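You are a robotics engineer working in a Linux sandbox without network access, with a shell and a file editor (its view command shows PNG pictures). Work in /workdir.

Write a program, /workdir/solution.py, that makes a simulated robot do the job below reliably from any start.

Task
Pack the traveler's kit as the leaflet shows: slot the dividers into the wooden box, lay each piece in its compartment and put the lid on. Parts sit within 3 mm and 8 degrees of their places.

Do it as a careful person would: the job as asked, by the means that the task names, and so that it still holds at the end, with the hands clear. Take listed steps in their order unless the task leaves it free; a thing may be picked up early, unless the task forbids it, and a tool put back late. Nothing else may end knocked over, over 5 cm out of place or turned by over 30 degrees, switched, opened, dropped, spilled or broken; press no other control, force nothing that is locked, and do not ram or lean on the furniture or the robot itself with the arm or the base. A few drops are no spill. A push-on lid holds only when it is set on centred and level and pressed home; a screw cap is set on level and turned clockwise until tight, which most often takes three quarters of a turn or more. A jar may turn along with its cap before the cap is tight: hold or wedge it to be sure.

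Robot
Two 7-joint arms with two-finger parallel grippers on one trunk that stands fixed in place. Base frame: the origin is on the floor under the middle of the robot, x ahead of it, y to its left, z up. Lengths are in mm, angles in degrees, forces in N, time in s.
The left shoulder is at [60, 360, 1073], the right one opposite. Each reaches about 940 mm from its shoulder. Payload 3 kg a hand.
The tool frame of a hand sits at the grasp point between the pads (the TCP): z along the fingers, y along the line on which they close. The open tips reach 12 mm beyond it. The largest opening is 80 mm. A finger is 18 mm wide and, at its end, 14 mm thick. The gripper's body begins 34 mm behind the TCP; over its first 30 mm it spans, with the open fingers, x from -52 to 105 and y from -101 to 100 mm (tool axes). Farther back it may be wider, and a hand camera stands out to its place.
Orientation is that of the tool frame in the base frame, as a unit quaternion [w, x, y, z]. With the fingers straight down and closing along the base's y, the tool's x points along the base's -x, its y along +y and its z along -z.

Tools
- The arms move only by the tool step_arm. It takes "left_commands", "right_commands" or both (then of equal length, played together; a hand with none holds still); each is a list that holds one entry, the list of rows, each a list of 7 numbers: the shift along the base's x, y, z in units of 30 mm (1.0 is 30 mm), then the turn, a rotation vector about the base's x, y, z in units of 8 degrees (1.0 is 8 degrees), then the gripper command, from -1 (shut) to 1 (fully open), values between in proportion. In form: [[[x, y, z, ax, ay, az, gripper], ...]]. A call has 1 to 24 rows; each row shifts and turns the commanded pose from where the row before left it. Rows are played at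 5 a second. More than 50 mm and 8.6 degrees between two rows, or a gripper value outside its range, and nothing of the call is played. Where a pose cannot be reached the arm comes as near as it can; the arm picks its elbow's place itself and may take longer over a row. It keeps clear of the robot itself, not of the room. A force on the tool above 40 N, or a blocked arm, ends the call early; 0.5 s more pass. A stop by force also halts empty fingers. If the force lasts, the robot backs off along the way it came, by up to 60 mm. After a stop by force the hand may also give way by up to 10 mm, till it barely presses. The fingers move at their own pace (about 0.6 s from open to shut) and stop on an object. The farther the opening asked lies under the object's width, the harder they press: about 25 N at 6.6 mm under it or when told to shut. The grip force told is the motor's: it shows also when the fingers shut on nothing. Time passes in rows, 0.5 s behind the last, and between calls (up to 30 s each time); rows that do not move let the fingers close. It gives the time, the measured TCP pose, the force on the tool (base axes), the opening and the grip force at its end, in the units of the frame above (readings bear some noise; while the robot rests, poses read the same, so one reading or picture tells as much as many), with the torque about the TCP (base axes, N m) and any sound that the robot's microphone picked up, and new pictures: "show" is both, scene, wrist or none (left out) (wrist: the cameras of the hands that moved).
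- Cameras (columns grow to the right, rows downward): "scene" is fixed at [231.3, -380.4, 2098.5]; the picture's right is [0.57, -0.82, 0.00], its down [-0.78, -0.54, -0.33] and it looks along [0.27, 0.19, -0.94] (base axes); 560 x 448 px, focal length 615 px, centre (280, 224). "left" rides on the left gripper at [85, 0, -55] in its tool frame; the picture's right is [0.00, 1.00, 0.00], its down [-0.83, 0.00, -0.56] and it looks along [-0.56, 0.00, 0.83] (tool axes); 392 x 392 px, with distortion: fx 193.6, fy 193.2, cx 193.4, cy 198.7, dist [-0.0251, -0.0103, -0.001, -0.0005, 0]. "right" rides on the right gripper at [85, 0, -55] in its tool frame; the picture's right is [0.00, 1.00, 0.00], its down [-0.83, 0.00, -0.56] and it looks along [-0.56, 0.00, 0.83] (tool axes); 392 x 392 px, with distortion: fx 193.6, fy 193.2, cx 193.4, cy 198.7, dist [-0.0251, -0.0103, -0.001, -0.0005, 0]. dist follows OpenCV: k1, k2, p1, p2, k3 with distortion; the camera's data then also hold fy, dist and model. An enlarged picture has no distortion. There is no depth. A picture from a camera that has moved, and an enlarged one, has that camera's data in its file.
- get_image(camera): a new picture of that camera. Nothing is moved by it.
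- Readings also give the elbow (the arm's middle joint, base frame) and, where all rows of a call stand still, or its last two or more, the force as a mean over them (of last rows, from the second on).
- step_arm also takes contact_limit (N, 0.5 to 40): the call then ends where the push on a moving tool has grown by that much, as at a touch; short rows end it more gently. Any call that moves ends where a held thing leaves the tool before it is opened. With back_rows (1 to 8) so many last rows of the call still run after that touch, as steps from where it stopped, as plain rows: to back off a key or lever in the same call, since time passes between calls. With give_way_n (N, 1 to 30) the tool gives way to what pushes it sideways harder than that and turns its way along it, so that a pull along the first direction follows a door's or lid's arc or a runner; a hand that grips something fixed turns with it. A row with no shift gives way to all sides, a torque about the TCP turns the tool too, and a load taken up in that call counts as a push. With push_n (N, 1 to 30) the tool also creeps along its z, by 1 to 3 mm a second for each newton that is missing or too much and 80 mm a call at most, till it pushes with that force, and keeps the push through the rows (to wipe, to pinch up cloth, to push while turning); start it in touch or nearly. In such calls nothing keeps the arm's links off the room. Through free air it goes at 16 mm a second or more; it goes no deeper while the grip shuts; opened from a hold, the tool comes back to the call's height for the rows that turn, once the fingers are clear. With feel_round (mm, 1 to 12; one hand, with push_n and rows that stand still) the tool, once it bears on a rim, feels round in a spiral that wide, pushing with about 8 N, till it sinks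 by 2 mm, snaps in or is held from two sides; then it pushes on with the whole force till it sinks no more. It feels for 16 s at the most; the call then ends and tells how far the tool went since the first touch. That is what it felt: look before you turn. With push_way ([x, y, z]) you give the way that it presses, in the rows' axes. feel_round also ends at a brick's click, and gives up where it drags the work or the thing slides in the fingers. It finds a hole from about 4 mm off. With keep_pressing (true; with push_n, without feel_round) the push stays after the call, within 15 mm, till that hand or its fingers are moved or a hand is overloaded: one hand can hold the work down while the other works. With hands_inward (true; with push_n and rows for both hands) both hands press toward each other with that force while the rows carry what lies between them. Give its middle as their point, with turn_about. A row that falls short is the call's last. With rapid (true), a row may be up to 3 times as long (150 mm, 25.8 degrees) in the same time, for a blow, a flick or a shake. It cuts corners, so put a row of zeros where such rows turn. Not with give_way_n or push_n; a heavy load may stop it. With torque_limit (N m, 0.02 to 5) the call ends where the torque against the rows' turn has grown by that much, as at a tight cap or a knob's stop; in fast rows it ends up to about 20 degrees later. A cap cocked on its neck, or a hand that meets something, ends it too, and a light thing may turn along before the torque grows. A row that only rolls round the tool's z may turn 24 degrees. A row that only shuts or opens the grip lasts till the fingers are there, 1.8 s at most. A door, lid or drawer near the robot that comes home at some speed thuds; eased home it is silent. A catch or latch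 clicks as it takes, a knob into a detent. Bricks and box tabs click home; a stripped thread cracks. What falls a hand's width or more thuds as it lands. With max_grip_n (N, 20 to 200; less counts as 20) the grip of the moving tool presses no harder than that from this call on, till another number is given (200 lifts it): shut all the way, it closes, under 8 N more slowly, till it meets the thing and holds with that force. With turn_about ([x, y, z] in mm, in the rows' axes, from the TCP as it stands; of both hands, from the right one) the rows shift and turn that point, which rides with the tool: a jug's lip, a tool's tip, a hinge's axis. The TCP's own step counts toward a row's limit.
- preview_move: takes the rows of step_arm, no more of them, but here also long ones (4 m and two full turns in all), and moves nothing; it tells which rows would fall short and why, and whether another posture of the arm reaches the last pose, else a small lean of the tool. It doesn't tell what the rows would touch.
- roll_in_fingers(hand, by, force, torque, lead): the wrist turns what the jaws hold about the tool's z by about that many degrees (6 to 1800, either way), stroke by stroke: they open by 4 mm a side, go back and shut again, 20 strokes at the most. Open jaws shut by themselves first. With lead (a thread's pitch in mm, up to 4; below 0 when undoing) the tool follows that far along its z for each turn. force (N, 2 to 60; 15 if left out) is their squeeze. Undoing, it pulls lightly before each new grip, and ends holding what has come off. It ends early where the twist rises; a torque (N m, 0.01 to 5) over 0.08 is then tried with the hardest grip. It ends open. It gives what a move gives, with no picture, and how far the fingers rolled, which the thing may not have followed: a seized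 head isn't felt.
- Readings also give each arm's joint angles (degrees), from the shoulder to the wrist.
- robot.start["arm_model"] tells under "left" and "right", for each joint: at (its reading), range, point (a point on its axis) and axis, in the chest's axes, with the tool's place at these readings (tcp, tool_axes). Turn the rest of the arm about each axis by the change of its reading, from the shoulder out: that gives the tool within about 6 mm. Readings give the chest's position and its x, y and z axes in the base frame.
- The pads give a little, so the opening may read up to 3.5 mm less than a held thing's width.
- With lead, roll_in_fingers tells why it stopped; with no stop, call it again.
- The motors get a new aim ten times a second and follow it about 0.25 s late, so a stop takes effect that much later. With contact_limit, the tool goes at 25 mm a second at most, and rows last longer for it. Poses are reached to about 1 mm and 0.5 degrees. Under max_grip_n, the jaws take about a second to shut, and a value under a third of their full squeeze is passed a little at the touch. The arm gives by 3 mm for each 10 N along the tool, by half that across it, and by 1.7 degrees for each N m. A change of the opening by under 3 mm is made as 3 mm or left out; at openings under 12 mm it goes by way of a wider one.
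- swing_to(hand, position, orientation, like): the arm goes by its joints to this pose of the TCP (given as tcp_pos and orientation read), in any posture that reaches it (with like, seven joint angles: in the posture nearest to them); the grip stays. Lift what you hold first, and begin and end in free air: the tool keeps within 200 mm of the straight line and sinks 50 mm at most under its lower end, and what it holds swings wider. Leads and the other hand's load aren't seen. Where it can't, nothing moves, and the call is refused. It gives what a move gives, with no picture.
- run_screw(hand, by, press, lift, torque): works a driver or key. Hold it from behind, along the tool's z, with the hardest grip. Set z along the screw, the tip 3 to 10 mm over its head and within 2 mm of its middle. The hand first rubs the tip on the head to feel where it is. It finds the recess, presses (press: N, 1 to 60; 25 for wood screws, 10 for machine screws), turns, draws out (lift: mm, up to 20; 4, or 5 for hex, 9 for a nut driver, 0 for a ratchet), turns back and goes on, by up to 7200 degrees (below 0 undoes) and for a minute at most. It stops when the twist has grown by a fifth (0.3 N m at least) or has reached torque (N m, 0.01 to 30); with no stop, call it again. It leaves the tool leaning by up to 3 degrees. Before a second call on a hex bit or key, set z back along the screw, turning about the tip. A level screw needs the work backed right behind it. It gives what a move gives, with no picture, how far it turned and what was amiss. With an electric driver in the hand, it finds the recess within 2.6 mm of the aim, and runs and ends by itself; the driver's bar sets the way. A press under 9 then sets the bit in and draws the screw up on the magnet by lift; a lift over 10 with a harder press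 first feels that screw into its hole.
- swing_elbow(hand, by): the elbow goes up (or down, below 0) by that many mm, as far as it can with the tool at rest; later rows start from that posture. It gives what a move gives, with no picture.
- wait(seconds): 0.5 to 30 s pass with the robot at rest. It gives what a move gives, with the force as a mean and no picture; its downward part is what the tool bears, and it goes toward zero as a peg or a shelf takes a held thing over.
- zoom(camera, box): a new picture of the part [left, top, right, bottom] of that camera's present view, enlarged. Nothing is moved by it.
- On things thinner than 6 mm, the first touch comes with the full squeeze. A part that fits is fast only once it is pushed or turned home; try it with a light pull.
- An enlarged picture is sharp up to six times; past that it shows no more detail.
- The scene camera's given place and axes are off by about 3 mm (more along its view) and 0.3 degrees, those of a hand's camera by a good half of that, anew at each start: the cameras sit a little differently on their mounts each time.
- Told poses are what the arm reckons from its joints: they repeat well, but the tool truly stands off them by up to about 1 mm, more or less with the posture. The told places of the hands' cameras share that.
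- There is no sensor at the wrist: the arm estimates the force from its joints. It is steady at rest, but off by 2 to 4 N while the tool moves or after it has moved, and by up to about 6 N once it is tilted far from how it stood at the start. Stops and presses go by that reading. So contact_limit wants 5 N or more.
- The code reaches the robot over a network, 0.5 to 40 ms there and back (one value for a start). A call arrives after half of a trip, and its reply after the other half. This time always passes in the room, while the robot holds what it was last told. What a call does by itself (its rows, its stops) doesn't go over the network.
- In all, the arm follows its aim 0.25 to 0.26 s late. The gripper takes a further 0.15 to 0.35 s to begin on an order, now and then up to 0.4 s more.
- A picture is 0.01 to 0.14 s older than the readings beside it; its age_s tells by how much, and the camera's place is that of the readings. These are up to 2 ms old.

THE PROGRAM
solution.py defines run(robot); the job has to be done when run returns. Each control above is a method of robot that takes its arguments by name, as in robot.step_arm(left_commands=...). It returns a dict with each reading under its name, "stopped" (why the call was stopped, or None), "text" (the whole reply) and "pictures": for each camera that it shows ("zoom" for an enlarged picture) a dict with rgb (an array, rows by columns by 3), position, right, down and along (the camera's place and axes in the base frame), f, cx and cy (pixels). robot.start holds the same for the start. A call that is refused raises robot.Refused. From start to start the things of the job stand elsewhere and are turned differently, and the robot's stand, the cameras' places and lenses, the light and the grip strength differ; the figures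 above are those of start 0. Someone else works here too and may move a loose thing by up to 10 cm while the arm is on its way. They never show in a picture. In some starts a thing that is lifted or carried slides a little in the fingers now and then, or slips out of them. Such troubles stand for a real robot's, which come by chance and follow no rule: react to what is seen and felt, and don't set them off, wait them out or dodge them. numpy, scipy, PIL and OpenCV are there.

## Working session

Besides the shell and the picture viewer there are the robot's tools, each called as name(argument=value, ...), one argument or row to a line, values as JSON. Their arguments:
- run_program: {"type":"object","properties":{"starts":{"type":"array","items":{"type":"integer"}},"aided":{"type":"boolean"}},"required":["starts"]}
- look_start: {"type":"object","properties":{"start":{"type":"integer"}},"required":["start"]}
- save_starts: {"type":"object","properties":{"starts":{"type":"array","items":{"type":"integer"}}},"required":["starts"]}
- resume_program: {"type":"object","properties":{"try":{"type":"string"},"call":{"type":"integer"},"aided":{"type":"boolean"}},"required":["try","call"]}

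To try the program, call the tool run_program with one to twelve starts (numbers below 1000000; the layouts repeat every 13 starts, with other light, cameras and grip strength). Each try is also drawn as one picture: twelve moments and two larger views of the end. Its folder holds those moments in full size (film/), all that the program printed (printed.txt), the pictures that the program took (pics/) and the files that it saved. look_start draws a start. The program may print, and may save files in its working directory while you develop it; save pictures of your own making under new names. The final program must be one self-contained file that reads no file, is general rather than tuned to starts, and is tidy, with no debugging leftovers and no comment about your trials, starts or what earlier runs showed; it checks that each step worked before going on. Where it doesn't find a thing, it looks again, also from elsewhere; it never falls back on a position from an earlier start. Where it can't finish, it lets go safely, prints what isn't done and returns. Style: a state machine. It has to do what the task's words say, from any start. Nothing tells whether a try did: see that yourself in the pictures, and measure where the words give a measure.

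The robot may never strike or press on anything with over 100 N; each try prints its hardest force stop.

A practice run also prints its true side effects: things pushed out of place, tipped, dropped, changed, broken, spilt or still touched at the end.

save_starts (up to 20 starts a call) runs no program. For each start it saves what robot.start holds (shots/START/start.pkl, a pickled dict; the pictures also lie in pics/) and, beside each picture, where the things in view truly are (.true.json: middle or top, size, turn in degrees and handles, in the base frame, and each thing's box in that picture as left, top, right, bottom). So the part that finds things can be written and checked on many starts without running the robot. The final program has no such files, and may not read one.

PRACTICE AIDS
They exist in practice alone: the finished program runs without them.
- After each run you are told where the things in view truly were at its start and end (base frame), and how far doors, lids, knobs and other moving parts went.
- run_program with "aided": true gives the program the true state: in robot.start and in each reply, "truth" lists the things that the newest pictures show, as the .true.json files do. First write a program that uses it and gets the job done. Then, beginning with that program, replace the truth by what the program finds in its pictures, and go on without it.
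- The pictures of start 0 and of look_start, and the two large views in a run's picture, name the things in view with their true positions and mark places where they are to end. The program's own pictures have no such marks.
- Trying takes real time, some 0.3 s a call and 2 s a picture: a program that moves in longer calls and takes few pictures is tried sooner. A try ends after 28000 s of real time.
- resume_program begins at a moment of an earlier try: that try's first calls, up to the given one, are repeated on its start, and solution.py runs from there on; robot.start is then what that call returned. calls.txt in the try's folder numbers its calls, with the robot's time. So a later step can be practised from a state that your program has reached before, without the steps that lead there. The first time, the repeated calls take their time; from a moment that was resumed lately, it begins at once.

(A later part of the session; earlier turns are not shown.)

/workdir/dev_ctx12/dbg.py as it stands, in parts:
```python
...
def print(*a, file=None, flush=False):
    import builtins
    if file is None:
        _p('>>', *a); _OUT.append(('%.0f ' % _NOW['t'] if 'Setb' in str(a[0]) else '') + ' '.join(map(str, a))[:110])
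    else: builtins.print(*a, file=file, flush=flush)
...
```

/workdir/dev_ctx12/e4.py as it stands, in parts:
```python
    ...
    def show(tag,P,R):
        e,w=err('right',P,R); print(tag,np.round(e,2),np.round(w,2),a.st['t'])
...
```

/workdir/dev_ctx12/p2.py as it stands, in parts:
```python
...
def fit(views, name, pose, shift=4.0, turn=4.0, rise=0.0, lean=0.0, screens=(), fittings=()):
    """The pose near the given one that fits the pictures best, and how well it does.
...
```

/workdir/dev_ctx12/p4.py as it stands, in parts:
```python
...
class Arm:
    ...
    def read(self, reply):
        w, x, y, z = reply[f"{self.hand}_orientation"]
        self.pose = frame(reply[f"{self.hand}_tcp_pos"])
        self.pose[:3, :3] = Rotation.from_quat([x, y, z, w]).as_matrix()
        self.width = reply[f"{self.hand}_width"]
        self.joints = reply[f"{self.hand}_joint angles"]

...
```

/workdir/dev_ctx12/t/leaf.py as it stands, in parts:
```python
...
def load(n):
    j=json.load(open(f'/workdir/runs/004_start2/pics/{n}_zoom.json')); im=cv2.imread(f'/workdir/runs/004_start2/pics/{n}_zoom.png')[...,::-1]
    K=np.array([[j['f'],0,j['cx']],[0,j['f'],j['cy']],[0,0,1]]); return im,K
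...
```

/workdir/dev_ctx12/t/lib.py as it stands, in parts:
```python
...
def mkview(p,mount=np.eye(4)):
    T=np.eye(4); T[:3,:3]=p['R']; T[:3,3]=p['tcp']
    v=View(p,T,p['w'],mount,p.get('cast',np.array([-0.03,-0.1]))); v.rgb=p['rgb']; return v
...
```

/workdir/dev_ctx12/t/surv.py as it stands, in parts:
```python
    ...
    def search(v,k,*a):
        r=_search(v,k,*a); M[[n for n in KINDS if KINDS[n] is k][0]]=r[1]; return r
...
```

View /workdir/view/a.png

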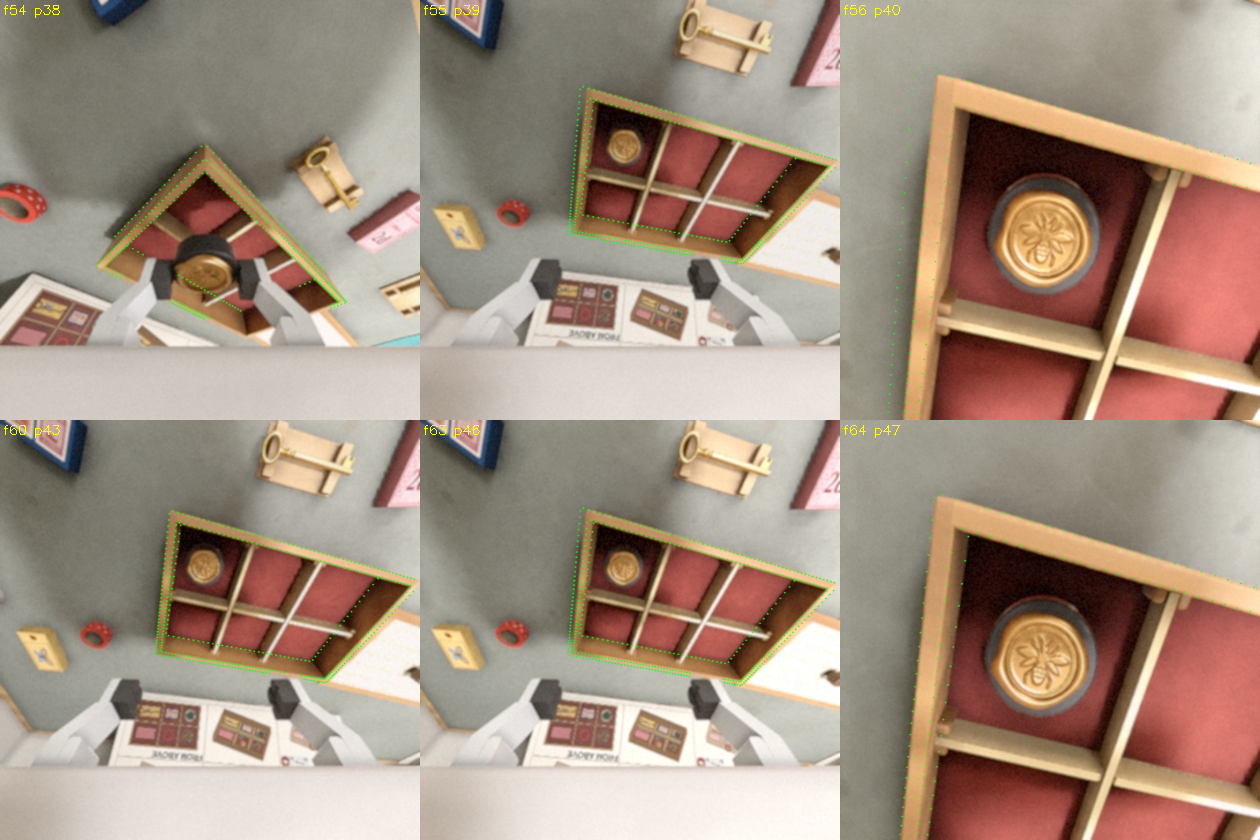

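```bash
cd /workdir && cat dev/p4.py; cat dev/t/show.py; cat dev/t/lib.py; cat dev/dbg.py
```

```text
# ----------------------------------------------------------------------------------- an arm

PICTURE = 392
ELBOW_LEAN = {"left": 0.0, "right": -8.0}
LEFT_UPRIGHT = (29, 17, 0, 110, 0, 53, 29)  # the joint angles of an easy posture with the fingers down
CARRY = TABLE + RIM + 24
TURN_STEP = 7.5
OUT_OF_REACH = "out of reach"


class Setback(Exception):
    """A step did not work; the job may still go on after a new look."""


class Arm:
    """One arm with its gripper and its camera."""

    def __init__(self, robot, hand):
        self.robot, self.hand = robot, hand
        self.lens = robot.start["pictures"][hand]
        self.mount, self.cast, self.calibrated = np.eye(4), np.zeros(2), False
        self.wall = -np.inf  # the y of the wall on the right, once it has been seen
        self.read(robot.start)
        self.aim, self.opening, self.aim_known, self.at_rest = self.pose, 80.0, True, True

    def read(self, reply):
        w, x, y, z = reply[f"{self.hand}_orientation"]
        self.pose = frame(reply[f"{self.hand}_tcp_pos"])
        self.pose[:3, :3] = Rotation.from_quat([x, y, z, w]).as_matrix()
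        self.width = reply[f"{self.hand}_width"]
        self.joints = reply[f"{self.hand}_joint angles"]

    def heed(self, reply):
        """Takes in the reply to a move, and returns why the move ended early, if it did."""
        self.read(reply)
        self.at_rest = False
        reason = reply["stopped"] or (OUT_OF_REACH if OUT_OF_REACH in reply["text"] else None)
        if reason:
            self.aim, self.aim_known = self.pose, False
            if "left the tool" in reason:
                raise Setback("the held thing slipped out of the fingers")
        return reason

    def play(self, poses, **options):
        """Leads the tool through the poses, and returns why it was stopped, if it was."""
        rows = []
        for a, b in zip([self.aim, *poses], poses):
            shift = b[:3, 3] - a[:3, 3]
            parts = int(np.linalg.norm(shift) / 49) + 1
            rows += [[*shift / 30 / parts, *turn_from(a, b) / 8 / parts, self.opening / 40 - 1]] * parts
        for first in range(0, len(rows), 24):
            commands = {f"{self.hand}_commands": [np.round(rows[first:first + 24], 5).tolist()]}
            stopped = self.heed(self.robot.step_arm(**commands, **options))
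            if stopped:
                return stopped
        self.aim = poses[-1]
        return None

    def path(self, goal, step, turn):
        """Poses on the straight way to the goal that keep the last joint within its range."""
        start, hand = self.aim, self.hand
        twist = bearing(hand, goal[:3, 3]) - winding(hand, goal) - bearing(hand, start[:3, 3]) + winding(hand, start)
        first, last = swing_of(start), swing_of(goal)
        turned_back = rotation_matrix(-twist * UP) @ last
        carried = np.linalg.norm(turned_back - first) < np.linalg.norm(last - first) / 2  # keeps a load level
        lean = (turned_back if carried else last) - first
        way = goal[:3, 3] - start[:3, 3]
        count = int(np.ceil(1.25 * max(np.linalg.norm(way) / step, np.hypot(twist, np.linalg.norm(lean)) / turn, 0.1)))
        shares = np.linspace(0, 1, count + 1)[1:]
        poses = []
        for share in shares - 0.25 * np.sin(2 * np.pi * shares) / (2 * np.pi):
            pose = upright(*start[:3, 3] + share * way, twist_of(start) + share * twist)
            swing = rotation_matrix(carried * share * twist * UP) @ (first + share * lean)
            pose[:3, :3] = rotation_matrix(swing) @ pose[:3, :3]
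            poses.append(pose)
        return poses

    def in_bounds(self, tool):
        """The pose, drawn in till it lies well within reach and clear of the wall."""
        way = wrist_of(self.hand, tool)[0] - SHOULDERS[self.hand]
        excess = np.linalg.norm(way[:2]) - np.sqrt((UPPER_ARM + FOREARM - 6) ** 2 - way[2] ** 2)
        tool = shifted(tool, -max(excess, 0) * unit(way * [1, 1, 0]))
        return shifted(tool, (0, max(self.wall + 4 - apply(tool, hand_points(80))[:, 1].min(), 0), 0))

    def follow(self, poses):
        stopped = self.play(poses)
        miss = inverse(poses[-1]) @ self.pose
        if stopped == OUT_OF_REACH and np.linalg.norm([*miss[:3, 3], *rotation_vector(miss[:3, :3])]) < 3:
            return
        if stopped:
            raise Setback(f"the {self.hand} arm was stopped: {stopped}")

    def move(self, goal, step=40.0, turn=TURN_STEP):
        """A move through free air, straight unless a turn on the way would swing the hand out of bounds."""
        poses = self.path(goal, step, turn)
        if np.linalg.norm(turn_from(self.aim, goal)) > 5:
            poses[:-1] = map(self.in_bounds, poses[:-1])
        self.follow(poses)
        if not self.aim_known:
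            self.aim_known = True
            miss = self.pose[:3, 3] - self.aim[:3, 3]
            twist = turn_from(self.aim, self.pose)
            self.aim = shifted(self.aim, miss - miss.clip(-0.4, 0.4))
            self.aim[:3, :3] = rotation_matrix(twist - twist.clip(-0.3, 0.3)) @ self.aim[:3, :3]

    def touch(self, goal, force=8.0, step=4.0):
        """A slow straight move that ends where it meets something; returns how far short of the goal."""
        way = unit(goal[:3, 3] - self.aim[:3, 3])
        for _ in range(2):  # the force is only an estimate, so a touch counts once it is felt again
            if not self.play(self.path(goal, step, 2.0), contact_limit=force):
                break
            self.aim = shifted(goal, way * ((self.pose[:3, 3] - goal[:3, 3]) @ way))
        return float((goal[:3, 3] - self.pose[:3, 3]) @ way)

    def press(self, goal, force):
        """Presses down with that force, and keeps it up on the way to the goal."""
        poses = [self.aim] * 5 + self.path(goal, 4.0, 3.0) + [goal] * 2
        if self.play(poses, push_n=force, push_way=[0, 0, -1]) == OUT_OF_REACH:  # which cuts such a call short
            self.play(self.path(shifted(goal, (self.pose[2, 3] - 1 - goal[2, 3]) * UP), 4.0, 3.0), contact_limit=20)
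        self.aim, self.aim_known = self.pose, False

    def rise(self, by, step=20.0):
        self.move(shifted(self.aim, by * UP), step)

    def grip(self, opening, rows=1):
        self.opening = min(opening, 80.0)
        self.play([self.aim] * rows)
        return self.width

    def swing(self, goal, like):
        """Goes to the goal by the joints, into the posture most like these angles."""
        x, y, z, w = Rotation.from_matrix(goal[:3, :3]).as_quat()
        stopped = self.heed(self.robot.swing_to(hand=self.hand, position=goal[:3, 3].tolist(),
                                                orientation=[w, x, y, z], like=np.float64(like).tolist()))
        if stopped:
            raise Setback(f"the {self.hand} arm was stopped: {stopped}")
        self.aim = goal

    def roll(self, by):
        self.follow([self.aim @ frame(yaw=yaw) for yaw in span(0, by, TURN_STEP)[1:]])

    def tuck_elbow(self):
        """Turning the tool swings the elbow out sideways; this brings it back, leaning a little off the wall."""
        change = ELBOW_LEAN[self.hand] - self.joints[2]
        if abs(change) > 9:
            with suppress(self.robot.Refused):
                self.swing(self.aim, self.joints + change * np.array([-0.8, 0, 1, 0, -0.8, 0, 0.4]))

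    def travel(self, goal, step=40.0):
        """Goes up clear of everything, across and down to the goal; turns only well away from wall and leaflet."""
        if lean_of(self.aim) > 60:
            if self.aim[2, 1] > 0:
                self.roll(180)
            self.swing(upright(*self.aim[:3, 3], 0), LEFT_UPRIGHT)
        start = self.aim
        level = max(aloft(start)[2, 3], aloft(goal)[2, 3], min(start[2, 3], goal[2, 3]))
        stops = [shifted(pose, max(level - pose[2, 3], 0) * UP) for pose in (start, goal)]
        if np.linalg.norm(turn_from(start, goal)) > 12:
            inner = [eased(pose, EASY_LEAN if self.hand == "right" else 90) for pose in stops]
            for pose in inner:
                pose[:2, 3] = min(pose[0, 3], 810), max(pose[1, 3], self.wall + 200)
            stops[1:1] = inner
        for stop in stops:
            if not np.allclose(stop, self.aim, atol=1e-3):
                poses = self.path(stop, step, TURN_STEP)
                for leg in np.array_split(poses, len(poses) // 14 + 1):
                    self.move(self.in_bounds(leg[-1]), step)
                    self.tuck_elbow()
        if not np.allclose(goal, self.aim, atol=1e-3):
            self.move(goal, step)

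    def look(self, points=None, margin=0.15):
        """A picture enlarged so that the points just fit in, or the whole view."""
        low, side = np.zeros(2), PICTURE
        if points is not None:
            local = (apply(inverse(self.pose), points) - CAMERA_PLACE) @ CAMERA_AXES.T
            pixels = self.lens["f"] * local[:, :2] / np.maximum(local[:, 2:], 1) + [self.lens["cx"], self.lens["cy"]]
            pixels = pixels.clip(0, PICTURE)
            side = int(np.clip(np.ptp(pixels, axis=0).max() * (1 + 2 * margin), PICTURE / 6, PICTURE))
            low = ((pixels.min(0) + pixels.max(0) - side) / 2).clip(0, PICTURE - side)
        return self.zoom(*low, side)

    def zoom(self, left, top, side):
        if not self.at_rest:  # a picture is a little older than the readings beside it
            self.heed(self.robot.wait(seconds=0.5))
            self.at_rest = True
        box = [int(left), int(top), int(left) + side, int(top) + side]
        picture = self.robot.zoom(camera=self.hand, box=box)["pictures"]["zoom"]
        return View(picture, self.pose, self.width, self.mount, self.cast)


def aloft(tool):
    """The pose raised, if need be, till the hand and what it may hold pass over the box."""
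    lowest = min(apply(tool, hand_points(40))[:, 2].min() - 5, lowest_tip(tool) - 12)
    return shifted(tool, max(CARRY - lowest, 0) * UP)

# usage: show.py RUN fitids(f12) / picids(p3) ... [-s size] [-c cols]
exec(open('/workdir/dev/t/lib.py').read())
def loadrun(r):
    d=glob.glob(f'/workdir/runs/{r}*')[0]
    L=pickle.load(open(d+'/log.pkl','rb'))
    for p in L['pics']: p['rgb']=cv2.imdecode(p['png'],1)
    return L
if __name__=='__main__':
    a=sys.argv[2:]; size=448; cols=3
    if '-s' in a: i=a.index('-s'); size=int(a[i+1]); del a[i:i+2]
    if '-c' in a: i=a.index('-c'); cols=int(a[i+1]); del a[i:i+2]
    L=loadrun(sys.argv[1]); ims=[];lab=[]
    for x in a:
        if x[0]=='p': ims.append(L['pics'][int(x[1:])]['rgb']); lab.append(x)
        else:
            im={}
            for y in x[1:].split('+'):
                f=L['fits'][int(y)]
                for vi in f['views']:
                    v=mkview(L['pics'][vi],f['mount'])
                    im[vi]=draw(v,f['out'],KINDS[f['name']].edges,[(f['out'],WALLS)] if f['name']=='box' else [],im=im.get(vi))
            for vi in im: ims.append(im[vi]); lab.append(f'{x} p{vi}')
    ims=[(255*(i/255.)**0.7) for i in ims]
    mont(ims,cols,'a.png',lab,size)
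import sys,pickle,glob,time; sys.path.insert(0,'/workdir/dev')
exec(''.join(open(f).read() for f in sorted(glob.glob('/workdir/dev/p[0-9].py'))))
_wi=World.__init__
def _wi2(s,poses,borders): _wi(s,poses,borders); s.borders=borders
World.__init__=_wi2
from layouts import truth
from mont import mont
def mkview(p,mount=np.eye(4)):
    T=np.eye(4); T[:3,:3]=p['R']; T[:3,3]=p['tcp']
    v=View(p,T,p['w'],mount,p.get('cast',np.array([-0.03,-0.1]))); v.rgb=p['rgb']; return v
def draw(v,pose,edges,screens=(),sc=2,im=None,col=(0,255,0)):
    if im is None: im=cv2.resize(v.rgb,None,fx=sc,fy=sc,interpolation=cv2.INTER_CUBIC)
    P=apply(pose,edges[:,:3]); k=facing(edges,apply(inverse(pose),v.camera()[:3,3]))
    k&=v.shows(P,screens)
    for u in v.project(P[k]): cv2.circle(im,tuple(np.rint(((u+.5)*sc-.5)*16).astype(int).tolist()),16,col,-1,cv2.LINE_AA,4)
    return im

TN={'box':'keepsake box','lid':'keepsake box lid','divider rest':'divider rest','key rest':'key rest','long divider':'long divider','bee tin':'bee seal tin','tree tin':'tree seal tin','teal tape':'teal washi tape','stamp box':'postage stamp box','pink tickets':'pink ticket bundle','manila tags':'manila tag bundle','red tape':'red washi tape','key':'little brass key'}
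def alltruth(s):
    T={}
    for k in (s%13,s%13+13):
        if k<20: T.update(truth(k))
    o=glob.glob(f'/workdir/runs/008_start{s%13}/out.pkl')
    if o:
        for p in pickle.load(open(o[0],'rb'))['survey']:
            for t in p['truth']:
                if 'short' not in t['name'] and 'size' in t: T.setdefault(t['name'],t)
    return T
def tpose(t): return frame([*t['centre'][:2],t['foot_top_z'][0]],t['yaw'])


# ======== development logging ========
import pickle, traceback, time as _time
_LOG = {'pics': [], 'fits': []}
_NOW = {'truth': None, 't': 0}
_f = open('log.txt', 'w')
def _p(*a):
    print('%6.1f' % _NOW['t'], *a, file=_f, flush=True)
_TN = {'box':'keepsake box','lid':'keepsake box lid','divider rest':'divider rest','key rest':'key rest','long divider':'long divider','first short divider':'short divider','second short divider':'short divider','bee tin':'bee seal tin','tree tin':'tree seal tin','teal tape':'teal washi tape','stamp box':'postage stamp box','pink tickets':'pink ticket bundle','manila tags':'manila tag bundle','red tape':'red washi tape','key':'little brass key'}
_OUT = []
_INJ = []
def print(*a, file=None, flush=False):
    import builtins
    if file is None:
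        _p('>>', *a); _OUT.append(('%.0f ' % _NOW['t'] if 'Setb' in str(a[0]) else '') + ' '.join(map(str, a))[:110])
    else: builtins.print(*a, file=file, flush=flush)
class _Spy:
    def __init__(s, r): s.r = r; s.start = r.start; s.Refused = r.Refused; s.n = 0
    def __getattr__(s, k):
        def call(**kw):
            P = _NOW.get('P')
            if k == 'step_arm' and P is not None and P.held is not None and _INJ and P.name == _INJ[0][0] and _NOW['state'] == _INJ[0][1]:
                _INJ[0][2] -= len(kw[P.arm.hand + '_commands'][0])
                if _INJ[0][2] <= 0:
                    h = P.arm.hand + '_commands'; rows = kw[h][0]; rows = rows[:max(len(rows) + _INJ[0][2], 1)]
                    _p('INJECT', _INJ.pop(0)); w = P.arm.width
                    s.r.step_arm(**{h: [rows + [[0] * 6 + [(w + 9) / 40 - 1]] * 3]})
                    rep = s.r.step_arm(**{h: [[[0] * 6 + [-1]] * 3]}); s.n += 2
                    rep['stopped'] = 'the held thing left the tool'; _NOW['t'] = rep['t']
                    return rep
            try: rep = getattr(s.r, k)(**kw); s.n += 1
            except s.Refused as e: _p('REFUSED', k, e); raise
            _NOW['t'] = rep.get('t', _NOW['t'])
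            if rep.get('truth'): _NOW['truth'] = rep['truth']
            if k not in ('zoom', 'preview_move', 'wait'):
                h = kw.get('hand') or ('left' if 'left_commands' in kw else 'right')
                rows = kw.get(h + '_commands', [[]])[0]
                w, x, y, z = rep[h + '_orientation']; R = Rotation.from_quat([x, y, z, w]).as_matrix()
                _p(f"#{s.n} {k[:5]} {h[0]} n{len(rows)}", rep[h + '_tcp_pos'], 'yaw %.1f lean %.1f' % (np.degrees(np.arctan2(-R[0, 1], R[1, 1])), lean_of(R)), 'w', rep[h + '_width'], 'F', rep[h + '_ft_force'], 'q', np.round([*rep[h + '_joint angles'], rep[h + '_elbow'][1]]).astype(int).tolist(), {a: b for a, b in kw.items() if 'commands' not in a and a not in ('hand', 'position', 'orientation', 'like')} or '', rep['stopped'] or ('SHORT ' + rep['text'].split('as the arm can')[1][:90] if 'out of reach' in rep['text'] else ''), [l for l in rep['text'].split('\n') if 'sound' in l or 'heard' in l] or '')
            return rep
        return call
_vi = View.__init__
def _vinit(s, picture, tool, opening, mount, cast):
    _vi(s, picture, tool, opening, mount, cast); s.id = len(_LOG['pics'])
    d = {k: v for k, v in picture.items() if k != 'rgb'}
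    d.update(png=cv2.imencode('.png', picture['rgb'])[1], tcp=tool[:3, 3].copy(), R=tool[:3, :3].copy(), w=opening, truth=_NOW['truth'], t=_NOW['t'], cast=cast)
    _LOG['pics'].append(d)
View.__init__ = _vinit
_fit = fit
_QUIET = [0]
def _tr(name, pose, views):
    c = apply(pose, (0, 0, KINDS[name].size[2] / 2))
    L = [t for t in (_LOG['pics'][views[-1].id]['truth'] or []) if t['name'] == _TN.get(name) and 'size' in t]
    if not L: return ''
    t = min(L, key=lambda t: np.linalg.norm(c - t['centre']))
    return 'err %s %.1f tilt %s' % (np.round(c - t['centre'], 1), wrap(yaw_of(pose) - t['yaw']), t['tilt'])
def _rec(kind, views, name, pose, out, q, a, k):
    _LOG['fits'].append(dict(kind=kind, name=name, views=[v.id for v in views], mount=views[0].mount.copy(), init=pose, out=out, q=q, a=a, k=k))
    d = inverse(pose) @ out
    _p(f"  {kind}{len(_LOG['fits'])-1} {name} v{[v.id for v in views]} q{q:.2f}", np.round(out[:3, 3], 1), '%.1f/%.1f' % (yaw_of(out), lean_of(out)), 'moved', np.round(d[:3, 3], 1), '%.1f' % yaw_of(d), _tr(name, out, views))
def fit(views, name, pose, *a, **k):
    out, q = _fit(views, name, pose, *a, **k)
    if not _QUIET[0]: _rec('fit', views, name, pose, out, q, a, k)
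    return out, q
_fh = fit_held
def fit_held(views, name, tool, held, *a, **k):
    out, q = _fh(views, name, tool, held, *a, **k)
    _rec('held', views, name, tool @ held, tool @ out, q, a, k)
    _LOG['fits'][-1].update(tool=tool, held=held)
    d = out @ inverse(held); _p('     slip xyz', np.round(d[:3, 3], 1), 'pitch %.1f' % rotation_vector(d[:3, :3])[1])
    return out, q
_identify = identify
def identify(views, name, pose, *a, **k):
    _QUIET[0] += 1
    try: out, q = _identify(views, name, pose, *a, **k)
    finally: _QUIET[0] -= 1
    _rec('ident', views, name, pose, out, q, a, k)
    return out, q
_fd = Packer.find_dividers
def _find(s, *a, **k):
    _QUIET[0] += 1
    try: r = _fd(s, *a, **k)
    finally: _QUIET[0] -= 1
    _p('  dividers', {n[:5]: np.round([*p[:2, 3], yaw_of(p)]).tolist() for n, p in r.items()}); return r
Packer.find_dividers = _find
_rum = rummage
def rummage(views, name, start, *a):
    _QUIET[0] += 1
    try: tries = _rum(views, name, start, *a)
    finally: _QUIET[0] -= 1
    _LOG.setdefault('rum', []).append(dict(name=name, views=[v.id for v in views], mount=views[0].mount.copy(), start=start, poses=dict(_NOW['P'].world.poses), ground=a[0].astype(np.float16), screens=a[1]))
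    for flat in (0, 1):
        others = {n: p for n, p in _NOW['P'].world.poses.items() if n != name}
        some = [(p, q - accounted_for(views, name, p, others)) for p, q in tries if lies_flat(p) == flat]
        if some: out, q = best_of(some, views, name, a[1]); _rec('rummage', views, name, start, out, q, (), {})
    return tries
_es = end_sign
def end_sign(views, name, pose, *a):
    v = _es(views, name, pose, *a); _p('  sign', name, round(v, 3)); return v
_sm = seal_moved
def seal_moved(*a):
    v = _sm(*a); _p('  seal moved', v); return v
_cal = calibrate
def calibrate(views, name, pose):
    r = _cal(views, name, pose); _p('  cal', np.round(r[1][:3, 3], 2), np.round(rotation_vector(r[1][:3, :3]), 2), round(r[2], 2), _tr(name, r[0], views)); return r
def _wrap_state(n):
    f = getattr(Packer, n)
    def g(s):
        _p('STATE', n, s.name or ''); _NOW['P'] = s; _NOW['state'] = n
        try: return f(s)
        except Setback as e: _p('SETBACK', e); raise
    g.__name__ = n; setattr(Packer, n, g)
_src = [n for n in Packer.__dict__ if callable(Packer.__dict__[n]) and Packer.__dict__[n].__code__.co_argcount == 1 and not (Packer.__dict__[n].__code__.co_flags & 12) and n not in ('park','glance','packed','follow_piece','follow_divider','place_of_held','hover','set_down','line_up','box_stands','grasp') and not n.startswith('_')]
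for _n in _src: _wrap_state(_n)
MOST_SETBACKS = 6
_mp = Packer.pinpoint
def _mp2(s, name, place):
    pose, q = _mp(s, name, place)
    if _NOW['state'] == 'verify':
        off = inverse(place) @ pose
        if q < SEEN - 0.1: print(name[:6], 'unseen')
        else:
            _p('  off', name, off[:3, 3].round(1), '%.1f lean %.1f' % (yaw_of(off), lean_of(off)))
            if name in PIECES and (np.hypot(*off[:2, 3]) > 1.95 or abs(yaw_of(off)) > 5.2): print('%.0f' % _NOW['t'], name[:4], off[:2, 3].round(1), round(yaw_of(off)))
    return pose, q
Packer.pinpoint = _mp2
_run = run
def run(robot):
    import builtins
    t0 = _time.process_time()
    try: (globals().get('experiment') or _run)(_Spy(robot))
    except Exception:
        _p(traceback.format_exc()); _OUT.append(traceback.format_exc()[-300:])
    finally:
        pickle.dump(_LOG, open('log.pkl', 'wb'))
        builtins.print('\n'.join(_OUT)[-1200:]); builtins.print('pics', len(_LOG['pics']), 'cpu %.0f' % (_time.process_time() - t0))
```

```bash
cd /workdir && ls runs | sed 's/_start.*//' | uniq -c | tr '\n' ' '; echo; python3 - <<'E'
import glob,re
import numpy as np
rows=[]
for f in sorted(glob.glob('runs/0[2-5]*/log.txt')):
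    st=''
    for l in open(f):
        if ' STATE ' in l: st=l.split('STATE ')[1].split()[0]
        m=re.search(r'fit(\d+) box v\[(\d+)\] q([\d.]+) \[ *([-\d.]+) +([-\d.]+) +([-\d.]+) *\].*?(?:err \[ *([-\d.]+) +([-\d.]+) +([-\d.]+) *\] ([-\d.]+))?( tilt \d+)?$',l)
        if m: rows.append((f.split('/')[1],st,int(m[1]),float(m[3]),float(m[6])-740,None if m[7] is None else np.hypot(float(m[7]),float(m[8]))))
print(len(rows))
z=np.array([r[4] for r in rows]); print('rise pct',np.percentile(z,[0,1,5,25,50,75,95,99,100]))
for r in rows:
    if abs(r[4])>1.9 or (r[5] is not None and r[5]>2.6): print(r)
E
```

```text
      1 002       1 003       1 004       1 005       1 006       1 007      12 008       1 009       1 010       1 011       1 012       1 013       1 014       3 015       4 016       4 017       2 018       6 019       8 020       1 021       8 022       8 023       1 024       1 025       6 026       4 027       4 028       4 029       3 030       8 031       8 032       7 033       1 034       1 035       1 036       4 037       1 038       2 039       1 040       2 041       6 042       1 043       5 044       1 045       5 046       2 048       4 049      12 053 
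3917
rise pct [-3.8 -1.9 -0.6 -0.1  0.1  0.3  0.9  2.9  4. ]
('020_start0', 'survey', 3, 0.97, -0.6000000000000227, np.float64(3.492849839314596))
('020_start0', 'slide_box', 16, 0.86, 0.2999999999999545, np.float64(6.30317380372777))
('020_start10', 'survey', 1, 0.81, -2.0, np.float64(2.9154759474226504))
('020_start10', 'survey', 2, 0.86, -2.1000000000000227, np.float64(3.6359317925395684))
('020_start10', 'survey', 3, 0.84, -1.7000000000000455, np.float64(3.492849839314596))
('020_start11', 'survey', 3, 0.85, 1.2999999999999545, np.float64(3.0016662039607267))
('020_start12', 'survey', 1, 0.94, 2.2999999999999545, np.float64(1.004987562112089))
('020_start12', 'survey', 2, 0.9, 2.2000000000000455, np.float64(1.8439088914585773))
('020_start12', 'survey', 3, 0.94, 2.2000000000000455, np.float64(2.2847319317591728))
('020_start12', 'slide_box', 16, 0.85, -0.20000000000004547, np.float64(5.1478150704934995))
('020_start2', 'survey', 1, 0.87, 2.6000000000000227, np.float64(0.5099019513592785))
('020_start2', 'survey', 2, 0.89, 2.0, np.float64(0.7071067811865476))
('020_start6', 'survey', 1, 0.95, 3.7999999999999545, np.float64(0.7615773105863908))
('020_start6', 'survey', 2, 0.89, 3.5, np.float64(2.08806130178211))
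('020_start6', 'survey', 3, 0.95, 4.0, np.float64(2.7658633371878665))
('020_start7', 'survey', 1, 0.93, 3.0, np.float64(3.6124783736376886))
('020_start7', 'survey', 2, 0.81, 3.3999999999999773, np.float64(2.1023796041628637))
('020_start7', 'survey', 3, 0.92, 3.6000000000000227, np.float64(2.1023796041628637))
('022_start14', 'slide_box', 16, 0.8, 0.0, np.float64(19.856736892047497))
('022_start16', 'survey', 1, 0.96, -1.2000000000000455, np.float64(2.9017236257093817))
('022_start16', 'survey', 2, 0.85, -1.0, np.float64(2.9546573405388314))
('022_start17', 'survey', 3, 0.94, -1.5, np.float64(2.91547594742265))
('022_start19', 'survey', 1, 0.89, 2.2999999999999545, np.float64(2.692582403567252))
('022_start19', 'survey', 2, 0.9, 2.2000000000000455, np.float64(2.716615541441225))
('022_start19', 'survey', 3, 0.92, 2.5, np.float64(1.3152946437965907))
('022_start19', 'lay', 126, 0.77, -0.39999999999997726, np.float64(5.2554733373883655))
('022_start19', 'lay', 133, 0.79, -0.5, np.float64(5.470831746635972))
('022_start19', 'lay', 140, 0.79, -0.5, np.float64(5.0))
('022_start19', 'lay', 147, 0.8, -0.5, np.float64(5.442425929675111))
('022_start19', 'lay', 154, 0.76, -0.7000000000000455, np.float64(5.220153254455275))
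('022_start19', 'lay', 161, 0.78, -0.5, np.float64(5.281098370604358))
('022_start19', 'lay', 168, 0.79, -0.6000000000000227, np.float64(5.288667128870941))
('022_start19', 'lay', 175, 0.76, -0.6000000000000227, np.float64(5.059644256269407))
('022_start19', 'lay', 182, 0.77, -0.5, np.float64(5.220153254455275))
('022_start20', 'survey', 1, 0.94, 0.2999999999999545, np.float64(3.1064449134018135))
('022_start20', 'survey', 2, 0.88, 0.2999999999999545, np.float64(3.2015621187164243))
('022_start20', 'slide_box', 16, 0.05, -0.39999999999997726, np.float64(62.77993309967764))
('022_start21', 'slide_box', 16, 0.52, 0.10000000000002274, np.float64(3.9293765408777))
('022_start21', 'slide_box', 30, 0.32, 0.2999999999999545, np.float64(3.8275318418009276))
('022_start21', 'slide_box', 44, 0.38, 0.10000000000002274, np.float64(3.257299494980466))
('022_start21', 'slide_box', 58, 0.35, 0.10000000000002274, np.float64(2.7313000567495327))
('022_start21', 'slide_box', 72, 0.36, -0.20000000000004547, np.float64(2.9154759474226504))
('022_start21', 'slide_box', 86, 0.27, 0.10000000000002274, np.float64(3.5735136770411273))
('022_start21', 'slide_box', 100, 0.32, -0.20000000000004547, np.float64(3.1016124838541645))
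('022_start24', 'survey', 1, 0.83, 3.8999999999999773, np.float64(4.55411901469428))
('022_start24', 'survey', 2, 0.85, 2.0, np.float64(4.263801121065568))
('022_start24', 'survey', 3, 0.91, 2.3999999999999773, np.float64(2.545584412271571))
('022_start24', 'slide_box', 15, 0.78, -2.0, np.float64(2.1540659228538015))
('023_start17', 'survey', 3, 0.94, -1.7000000000000455, np.float64(2.927456233660889))
('023_start19', 'survey', 1, 0.9, 2.3999999999999773, np.float64(2.6248809496813377))
('023_start19', 'survey', 2, 0.9, 2.2999999999999545, np.float64(2.701851217221259))
('023_start19', 'survey', 3, 0.91, 2.5, np.float64(1.5))
('023_start21', 'slide_box', 16, 0.41, 0.7000000000000455, np.float64(4.178516483155236))
('023_start22', 'survey', 2, 0.9, -2.0, np.float64(1.3038404810405297))
('023_start24', 'survey', 1, 0.85, 3.5, np.float64(5.028916384272063))
('023_start24', 'survey', 2, 0.86, 2.2999999999999545, np.float64(4.1012193308819755))
('023_start24', 'survey', 3, 0.9, 2.3999999999999773, np.float64(2.5495097567963922))
('023_start29', 'survey', 1, 0.98, 0.5, np.float64(3.5341194094144583))
('023_start29', 'survey', 2, 0.89, 0.6000000000000227, np.float64(3.132091952673165))
('023_start29', 'survey', 3, 0.95, 0.39999999999997726, np.float64(2.6248809496813377))
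('023_start33', 'survey', 1, 0.96, 2.7999999999999545, np.float64(1.140175425099138))
('023_start33', 'survey', 2, 0.86, 2.8999999999999773, np.float64(0.7071067811865475))
('023_start33', 'survey', 3, 0.92, 2.7999999999999545, np.float64(0.5099019513592785))
('026_start26', 'survey', 1, 0.97, 2.0, np.float64(0.5))
('026_start35', 'verify', 109, 0.88, 0.10000000000002274, np.float64(3.361547262794322))
('026_start37', 'survey', 1, 0.85, 2.2999999999999545, np.float64(4.178516483155236))
('026_start37', 'survey', 2, 0.87, 1.7999999999999545, np.float64(3.2))
('026_start40', 'survey', 3, 0.94, 0.2999999999999545, np.float64(2.6476404589747453))
('026_start46', 'survey', 1, 0.88, 3.2000000000000455, np.float64(2.3021728866442674))
('026_start46', 'survey', 2, 0.87, 2.7999999999999545, np.float64(0.565685424949238))
('026_start46', 'survey', 3, 0.9, 2.5, np.float64(2.5))
('027_start31', 'survey', 1, 0.97, 0.39999999999997726, np.float64(2.668332812825267))
('027_start31', 'survey', 3, 0.96, 0.7000000000000455, np.float64(3.765634076752546))
('027_start36', 'survey', 3, 0.79, -2.2000000000000455, np.float64(0.41231056256176607))
('027_start38', 'survey', 1, 0.97, 3.7000000000000455, np.float64(2.5079872407968904))
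('027_start38', 'survey', 2, 0.92, 3.6000000000000227, np.float64(2.2135943621178655))
('027_start38', 'survey', 3, 0.96, 3.8999999999999773, np.float64(1.2806248474865698))
('027_start38', 'slide_box', 16, 0.84, 0.2999999999999545, np.float64(3.721558813185679))
('027_start48', 'survey', 1, 0.83, -3.5, np.float64(3.2140317359976396))
('027_start48', 'survey', 2, 0.91, -3.7000000000000455, np.float64(2.6076809620810595))
('027_start48', 'survey', 3, 0.81, -3.7999999999999545, np.float64(2.23606797749979))
('028_start43', 'survey', 1, 0.97, 1.0, np.float64(2.6172504656604803))
('028_start45', 'survey', 1, 0.9, -0.6000000000000227, np.float64(2.9832867780352594))
('028_start45', 'survey', 2, 0.89, -0.7999999999999545, np.float64(3.176476034853718))
('028_start45', 'survey', 3, 0.92, -1.0, np.float64(2.751363298439521))
('028_start47', 'survey', 1, 0.91, 1.7999999999999545, np.float64(2.884441020371191))
('028_start47', 'slide_box', 16, 0.85, 0.0, np.float64(6.760177512462229))
('028_start47', 'verify', 50, 0.91, -0.10000000000002274, np.float64(2.6019223662515376))
('028_start47', 'verify', 53, 0.63, 1.3999999999999773, np.float64(3.138470965295043))
('029_start42', 'survey', 2, 0.88, -0.20000000000004547, np.float64(2.9966648127543394))
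('029_start42', 'lay', 131, 0.83, 0.10000000000002274, np.float64(7.034912934784623))
('029_start47', 'slide_box', 16, 0.24, 1.0, np.float64(78.55246654306916))
('029_start56', 'survey', 1, 0.89, -3.3999999999999773, np.float64(1.4317821063276353))
('029_start56', 'survey', 2, 0.92, -3.5, np.float64(2.1840329667841556))
('029_start56', 'survey', 3, 0.92, -2.8999999999999773, np.float64(2.4083189157584592))
('030_start57', 'survey', 2, 0.94, -1.0, np.float64(3.104834939252005))
('030_start57', 'survey', 3, 0.95, -0.7000000000000455, np.float64(3.1400636936215163))
('030_start58', 'survey', 1, 0.94, -2.2000000000000455, np.float64(2.0591260281974))
('030_start58', 'survey', 2, 0.91, -2.5, np.float64(2.3345235059857505))
('030_start58', 'survey', 3, 0.92, -2.2999999999999545, np.float64(2.692582403567252))
('030_start58', 'slide_box', 138, 0.73, 0.0, np.float64(4.512205669071391))
('030_start59', 'survey', 1, 0.96, 2.6000000000000227, np.float64(3.492849839314596))
('030_start59', 'survey', 2, 0.86, 2.7999999999999545, np.float64(3.4365680554879163))
('030_start59', 'survey', 3, 0.92, 3.1000000000000227, np.float64(2.5019992006393608))
('031_start60', 'slide_box', 16, 0.87, 0.2999999999999545, np.float64(4.589117562233507))
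('031_start62', 'survey', 1, 0.82, 2.0, np.float64(1.4560219778561037))
('031_start64', 'slide_box', 16, 0.84, 0.0, np.float64(4.701063709417263))
('031_start66', 'survey', 1, 0.91, -2.1000000000000227, np.float64(1.392838827718412))
('031_start66', 'survey', 2, 0.93, -2.1000000000000227, np.float64(0.282842712474619))
('031_start66', 'lay', 89, 0.29, 3.2999999999999545, np.float64(55.71642486735846))
('032_start66', 'lay', 71, 0.22, -0.7000000000000455, np.float64(49.8302117193977))
('032_start70', 'survey', 1, 0.97, 3.2000000000000455, np.float64(2.3409399821439254))
('032_start70', 'survey', 2, 0.93, 3.3999999999999773, np.float64(2.308679276123039))
('032_start70', 'survey', 3, 0.96, 3.2000000000000455, np.float64(1.7262676501632068))
('032_start71', 'fit_lid', 150, 0.96, 2.1000000000000227, np.float64(1.91049731745428))
('032_start72', 'survey', 1, 0.96, 2.7999999999999545, np.float64(2.8460498941515415))
('032_start72', 'survey', 2, 0.88, 2.7999999999999545, np.float64(2.23606797749979))
('032_start72', 'survey', 3, 0.92, 3.2999999999999545, np.float64(0.58309518948453))
('032_start73', 'survey', 1, 0.95, 0.7999999999999545, np.float64(2.6870057685088806))
('032_start73', 'survey', 2, 0.92, 0.7999999999999545, np.float64(3.047950130825634))
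('032_start73', 'survey', 3, 0.88, 0.8999999999999773, np.float64(3.0232432915661946))
('032_start73', 'slide_box', 16, 0.85, 0.10000000000002274, np.float64(5.217278984298233))
('036_start1002', 'fit_lid', 22, 0.78, 0.10000000000002274, np.float64(4.201190307520001))
('039_start105', 'verify', 143, 0.63, -2.0, np.float64(4.201190307520001))
('039_start105', 'verify', 144, 0.48, -2.0, np.float64(5.408326913195984))
('039_start105', 'verify', 146, 0.65, -2.5, np.float64(4.440720662234904))
('039_start105', 'verify', 147, 0.46, -2.5, np.float64(5.437830449729009))
('039_start118', 'survey', 1, 0.95, -2.2000000000000455, np.float64(1.236931687685298))
('039_start118', 'survey', 2, 0.93, -2.2000000000000455, np.float64(0.5099019513592785))
('039_start118', 'survey', 3, 0.96, -2.2000000000000455, np.float64(1.118033988749895))
('042_start130', 'slide_box', 16, 0.85, 0.5, np.float64(5.103920062069938))
('042_start132', 'survey', 1, 0.9, -2.2999999999999545, np.float64(1.3601470508735445))
('042_start132', 'survey', 2, 0.89, -2.2999999999999545, np.float64(1.2041594578792294))
('042_start134', 'survey', 1, 0.91, -2.1000000000000227, np.float64(3.5227829907617076))
('042_start134', 'survey', 2, 0.92, -2.3999999999999773, np.float64(3.6687872655688283))
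('042_start134', 'survey', 3, 0.92, -2.1000000000000227, np.float64(4.123105625617661))
('042_start134', 'slide_box', 92, 0.78, 0.5, np.float64(4.604345773288535))
('042_start135', 'survey', 1, 0.96, 3.5, np.float64(3.3286633954186473))
('042_start135', 'survey', 2, 0.92, 3.3999999999999773, np.float64(4.716990566028302))
('042_start135', 'survey', 3, 0.95, 3.7000000000000455, np.float64(4.414748010928823))
('044_start132', 'survey', 1, 0.89, -2.0, np.float64(1.2649110640673518))
('044_start132', 'survey', 3, 0.93, -2.0, np.float64(0.806225774829855))
('044_start134', 'survey', 1, 0.9, -2.2000000000000455, np.float64(3.3541019662496843))
('044_start134', 'survey', 2, 0.92, -2.2000000000000455, np.float64(3.736308338453881))
('044_start134', 'survey', 3, 0.91, -2.0, np.float64(4.123105625617661))
('044_start135', 'survey', 1, 0.96, 3.1000000000000227, np.float64(3.1384709652950433))
('044_start135', 'survey', 2, 0.91, 3.6000000000000227, np.float64(4.632493928760188))
('044_start135', 'survey', 3, 0.96, 3.6000000000000227, np.float64(4.684015371452148))
('046_start132', 'survey', 1, 0.89, -2.3999999999999773, np.float64(1.5811388300841898))
('046_start132', 'survey', 2, 0.89, -2.1000000000000227, np.float64(1.2041594578792294))
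('046_start133', 'fetch', 40, 0.77, 0.20000000000004547, np.float64(4.7169905660283025))
('049_start141', 'survey', 1, 0.92, 3.1000000000000227, np.float64(1.118033988749895))
('049_start141', 'survey', 2, 0.87, 3.2000000000000455, np.float64(2.0591260281974))
('049_start141', 'survey', 3, 0.89, 3.2000000000000455, np.float64(2.280350850198276))
('053_start143', 'survey', 1, 0.93, 0.39999999999997726, np.float64(3.453983207834109))
('053_start143', 'survey', 2, 0.88, 0.20000000000004547, np.float64(3.4481879299133333))
('053_start157', 'slide_box', 24, 0.06, -0.39999999999997726, np.float64(58.30214404290806))
('053_start164', 'survey', 1, 0.97, 3.6000000000000227, np.float64(2.080865204668481))
('053_start164', 'survey', 2, 0.91, 3.5, np.float64(1.8681541692269406))
('053_start164', 'survey', 3, 0.87, 3.5, np.float64(1.5652475842498528))
('053_start164', 'slide_box', 23, 0.87, 0.0, np.float64(4.652956049652737))
('053_start167', 'survey', 1, 0.89, 2.2000000000000455, np.float64(2.0615528128088303))
('053_start167', 'survey', 2, 0.86, 2.1000000000000227, np.float64(1.3416407864998738))
('053_start167', 'survey', 3, 0.84, 2.3999999999999773, np.float64(2.4186773244895647))
('053_start179', 'survey', 1, 0.79, 4.0, np.float64(0.1))
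('053_start179', 'survey', 2, 0.87, 3.5, np.float64(0.5385164807134504))
('053_start179', 'survey', 3, 0.84, 3.8999999999999773, np.float64(0.7071067811865476))
('053_start193', 'survey', 1, 0.79, -2.8999999999999773, np.float64(1.746424919657298))
('053_start193', 'survey', 2, 0.9, -2.5, np.float64(2.0024984394500787))
('053_start193', 'survey', 3, 0.82, -2.7999999999999545, np.float64(2.33452350598575))
('053_start193', 'verify', 55, 0.59, 2.7999999999999545, np.float64(3.40587727318528))
('053_start193', 'verify', 56, 0.56, 2.7999999999999545, np.float64(5.000999900019995))
('053_start193', 'verify', 63, 0.58, 2.8999999999999773, np.float64(2.7892651361962706))
('053_start193', 'verify', 64, 0.6, 2.8999999999999773, np.float64(1.2727922061357855))
('053_start193', 'verify', 68, 0.58, 2.8999999999999773, np.float64(3.059411708155671))
('053_start193', 'verify', 69, 0.6, 2.8999999999999773, np.float64(0.9899494936611665))
('053_start193', 'verify', 76, 0.58, 3.0, np.float64(3.1016124838541645))
('053_start193', 'verify', 77, 0.6, 3.0, np.float64(4.617358552246078))
('053_start193', 'verify', 84, 0.58, 3.1000000000000227, np.float64(3.4))
('053_start193', 'verify', 85, 0.57, 3.1000000000000227, np.float64(4.901020301937139))
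('053_start199', 'survey', 2, 0.89, 2.0, np.float64(2.6400757564888173))
('053_start199', 'survey', 3, 0.94, 2.0, np.float64(3.6674241641784495))
('053_start212', 'survey', 1, 0.91, 2.5, np.float64(2.2561028345356955))
('053_start212', 'survey', 2, 0.91, 2.6000000000000227, np.float64(1.7))
('053_start212', 'survey', 3, 0.91, 2.7000000000000455, np.float64(1.2083045973594573))
```

```bash
cd /workdir && cat > dev/t/boxalias.py <<'E'
import os; os.environ['OMP_NUM_THREADS']='1'
__name__='x'
exec(open('/workdir/dev/t/show.py').read())
part=int(sys.argv[1])
dirs=sorted(glob.glob('/workdir/runs/0[2-5]*/log.pkl'))
dirs=[d for d in dirs if int(d.split('/')[3][:3])>=28][part::2]
out=[]
for d in dirs:
    r=d.split('/')[3]
    L=pickle.load(open(d,'rb'))
    for i,f in enumerate(L['fits']):
        if f['name']!='box' or len(f['views'])!=1 or f['kind']!='fit' or len(f['a'])<3 or f['a'][2]!=2: continue
        if f['q']>0.74: continue
        p=L['pics'][f['views'][0]]; p['rgb']=cv2.imdecode(p['png'],1)
        v=mkview(p,f['mount']); s,t,_=f['a']
        res=[fit([v],'box',f['init'],*a,**f['k']) for a in ((s,t,2),(s,t,0),(2,1,1),(s,t,0.7))]
        res.append(fit([v],'box',res[1][0],2,1,1.5,**f['k']))
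        tr=[t for t in (p['truth'] or []) if t['name']=='keepsake box' and 'size' in t]
        e=[np.linalg.norm(x[0][:2,3]-tr[0]['centre'][:2]) if tr else np.nan for x in res]
        out.append((r,i,f['q'],[x[1] for x in res],e,[x[0] for x in res]))
        if max(x[1] for x in res)>res[0][1]+0.06 or max(np.linalg.norm((x[0]-res[0][0])[:2,3]) for x in res)>2:
            print(r,i,'%.2f'%f['q'],' | '.join('q%.2f e%.1f z%.1f'%(x[1],ee,x[0][2,3]-740) for x,ee in zip(res,e)),flush=True)
pickle.dump(out,open(f'/tmp/boxalias{part}.pkl','wb')); print(len(out))
E
(python3 dev/t/boxalias.py 0 > /tmp/ba0.txt & python3 dev/t/boxalias.py 1 > /tmp/ba1.txt; wait); cat /tmp/ba0.txt /tmp/ba1.txt
```

```text
030_start57 36 0.66 q0.66 e0.6 z-0.4 | q0.70 e0.5 z0.0 | q0.73 e0.6 z-0.3 | q0.72 e0.6 z-0.3 | q0.74 e0.6 z-0.4
039_start118 38 0.68 q0.68 e1.0 z0.2 | q0.74 e0.9 z0.0 | q0.69 e1.0 z0.1 | q0.70 e1.0 z0.1 | q0.68 e1.0 z0.2
11
029_start47 16 0.24 q0.24 e78.5 z1.0 | q0.23 e80.5 z0.0 | q0.10 e76.9 z-0.3 | q0.23 e80.8 z0.1 | q0.28 e82.0 z1.4
030_start58 138 0.73 q0.73 e4.5 z0.0 | q0.73 e4.5 z0.0 | q0.77 e0.9 z0.1 | q0.73 e4.5 z0.0 | q0.73 e4.5 z0.0
031_start66 89 0.29 q0.32 e52.0 z-2.5 | q0.27 e53.5 z0.0 | q0.29 e50.4 z0.2 | q0.31 e53.6 z0.4 | q0.28 e54.2 z1.8
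037_start105 30 0.68 q0.67 e0.6 z0.8 | q0.74 e0.7 z0.0 | q0.67 e0.5 z0.6 | q0.70 e0.5 z0.5 | q0.67 e0.5 z0.7
039_start105 30 0.67 q0.66 e0.7 z0.5 | q0.73 e0.4 z0.0 | q0.67 e0.6 z0.3 | q0.68 e0.6 z0.3 | q0.66 e0.6 z0.4
039_start105 143 0.63 q0.63 e4.2 z-2.0 | q0.87 e0.5 z0.0 | q0.87 e0.3 z0.4 | q0.87 e0.4 z0.4 | q0.86 e0.3 z0.5
039_start105 146 0.65 q0.65 e4.4 z-2.5 | q0.88 e0.5 z0.0 | q0.64 e3.7 z-0.9 | q0.88 e0.5 z0.2 | q0.88 e0.5 z0.2
042_start135 27 0.70 q0.69 e1.4 z0.5 | q0.80 e1.0 z0.0 | q0.74 e1.3 z0.3 | q0.75 e1.3 z0.3 | q0.70 e1.4 z0.4
042_start135 28 0.72 q0.72 e1.5 z0.3 | q0.78 e1.3 z0.0 | q0.73 e1.5 z0.2 | q0.73 e1.5 z0.2 | q0.72 e1.5 z0.2
053_start157 24 0.06 q0.06 e58.3 z-0.4 | q0.06 e57.5 z0.0 | q0.10 e57.1 z0.4 | q0.08 e57.9 z-0.2 | q0.08 e57.8 z-0.3
053_start193 55 0.59 q0.59 e3.4 z2.8 | q0.90 e0.6 z0.0 | q0.90 e0.6 z0.1 | q0.90 e0.6 z0.1 | q0.90 e0.5 z0.2
053_start193 63 0.58 q0.58 e2.8 z2.9 | q0.89 e1.0 z0.0 | q0.89 e0.9 z0.3 | q0.51 e2.2 z0.4 | q0.90 e0.9 z0.3
053_start193 68 0.58 q0.58 e3.1 z2.9 | q0.90 e0.8 z0.0 | q0.52 e2.6 z1.0 | q0.90 e0.8 z0.2 | q0.90 e0.7 z0.3
053_start193 76 0.58 q0.58 e3.1 z3.0 | q0.90 e0.8 z0.0 | q0.90 e0.7 z0.3 | q0.90 e0.8 z0.2 | q0.90 e0.7 z0.3
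053_start193 84 0.58 q0.58 e3.4 z3.1 | q0.89 e0.6 z0.0 | q0.90 e0.5 z0.4 | q0.90 e0.5 z0.3 | q0.90 e0.5 z0.4
22
```

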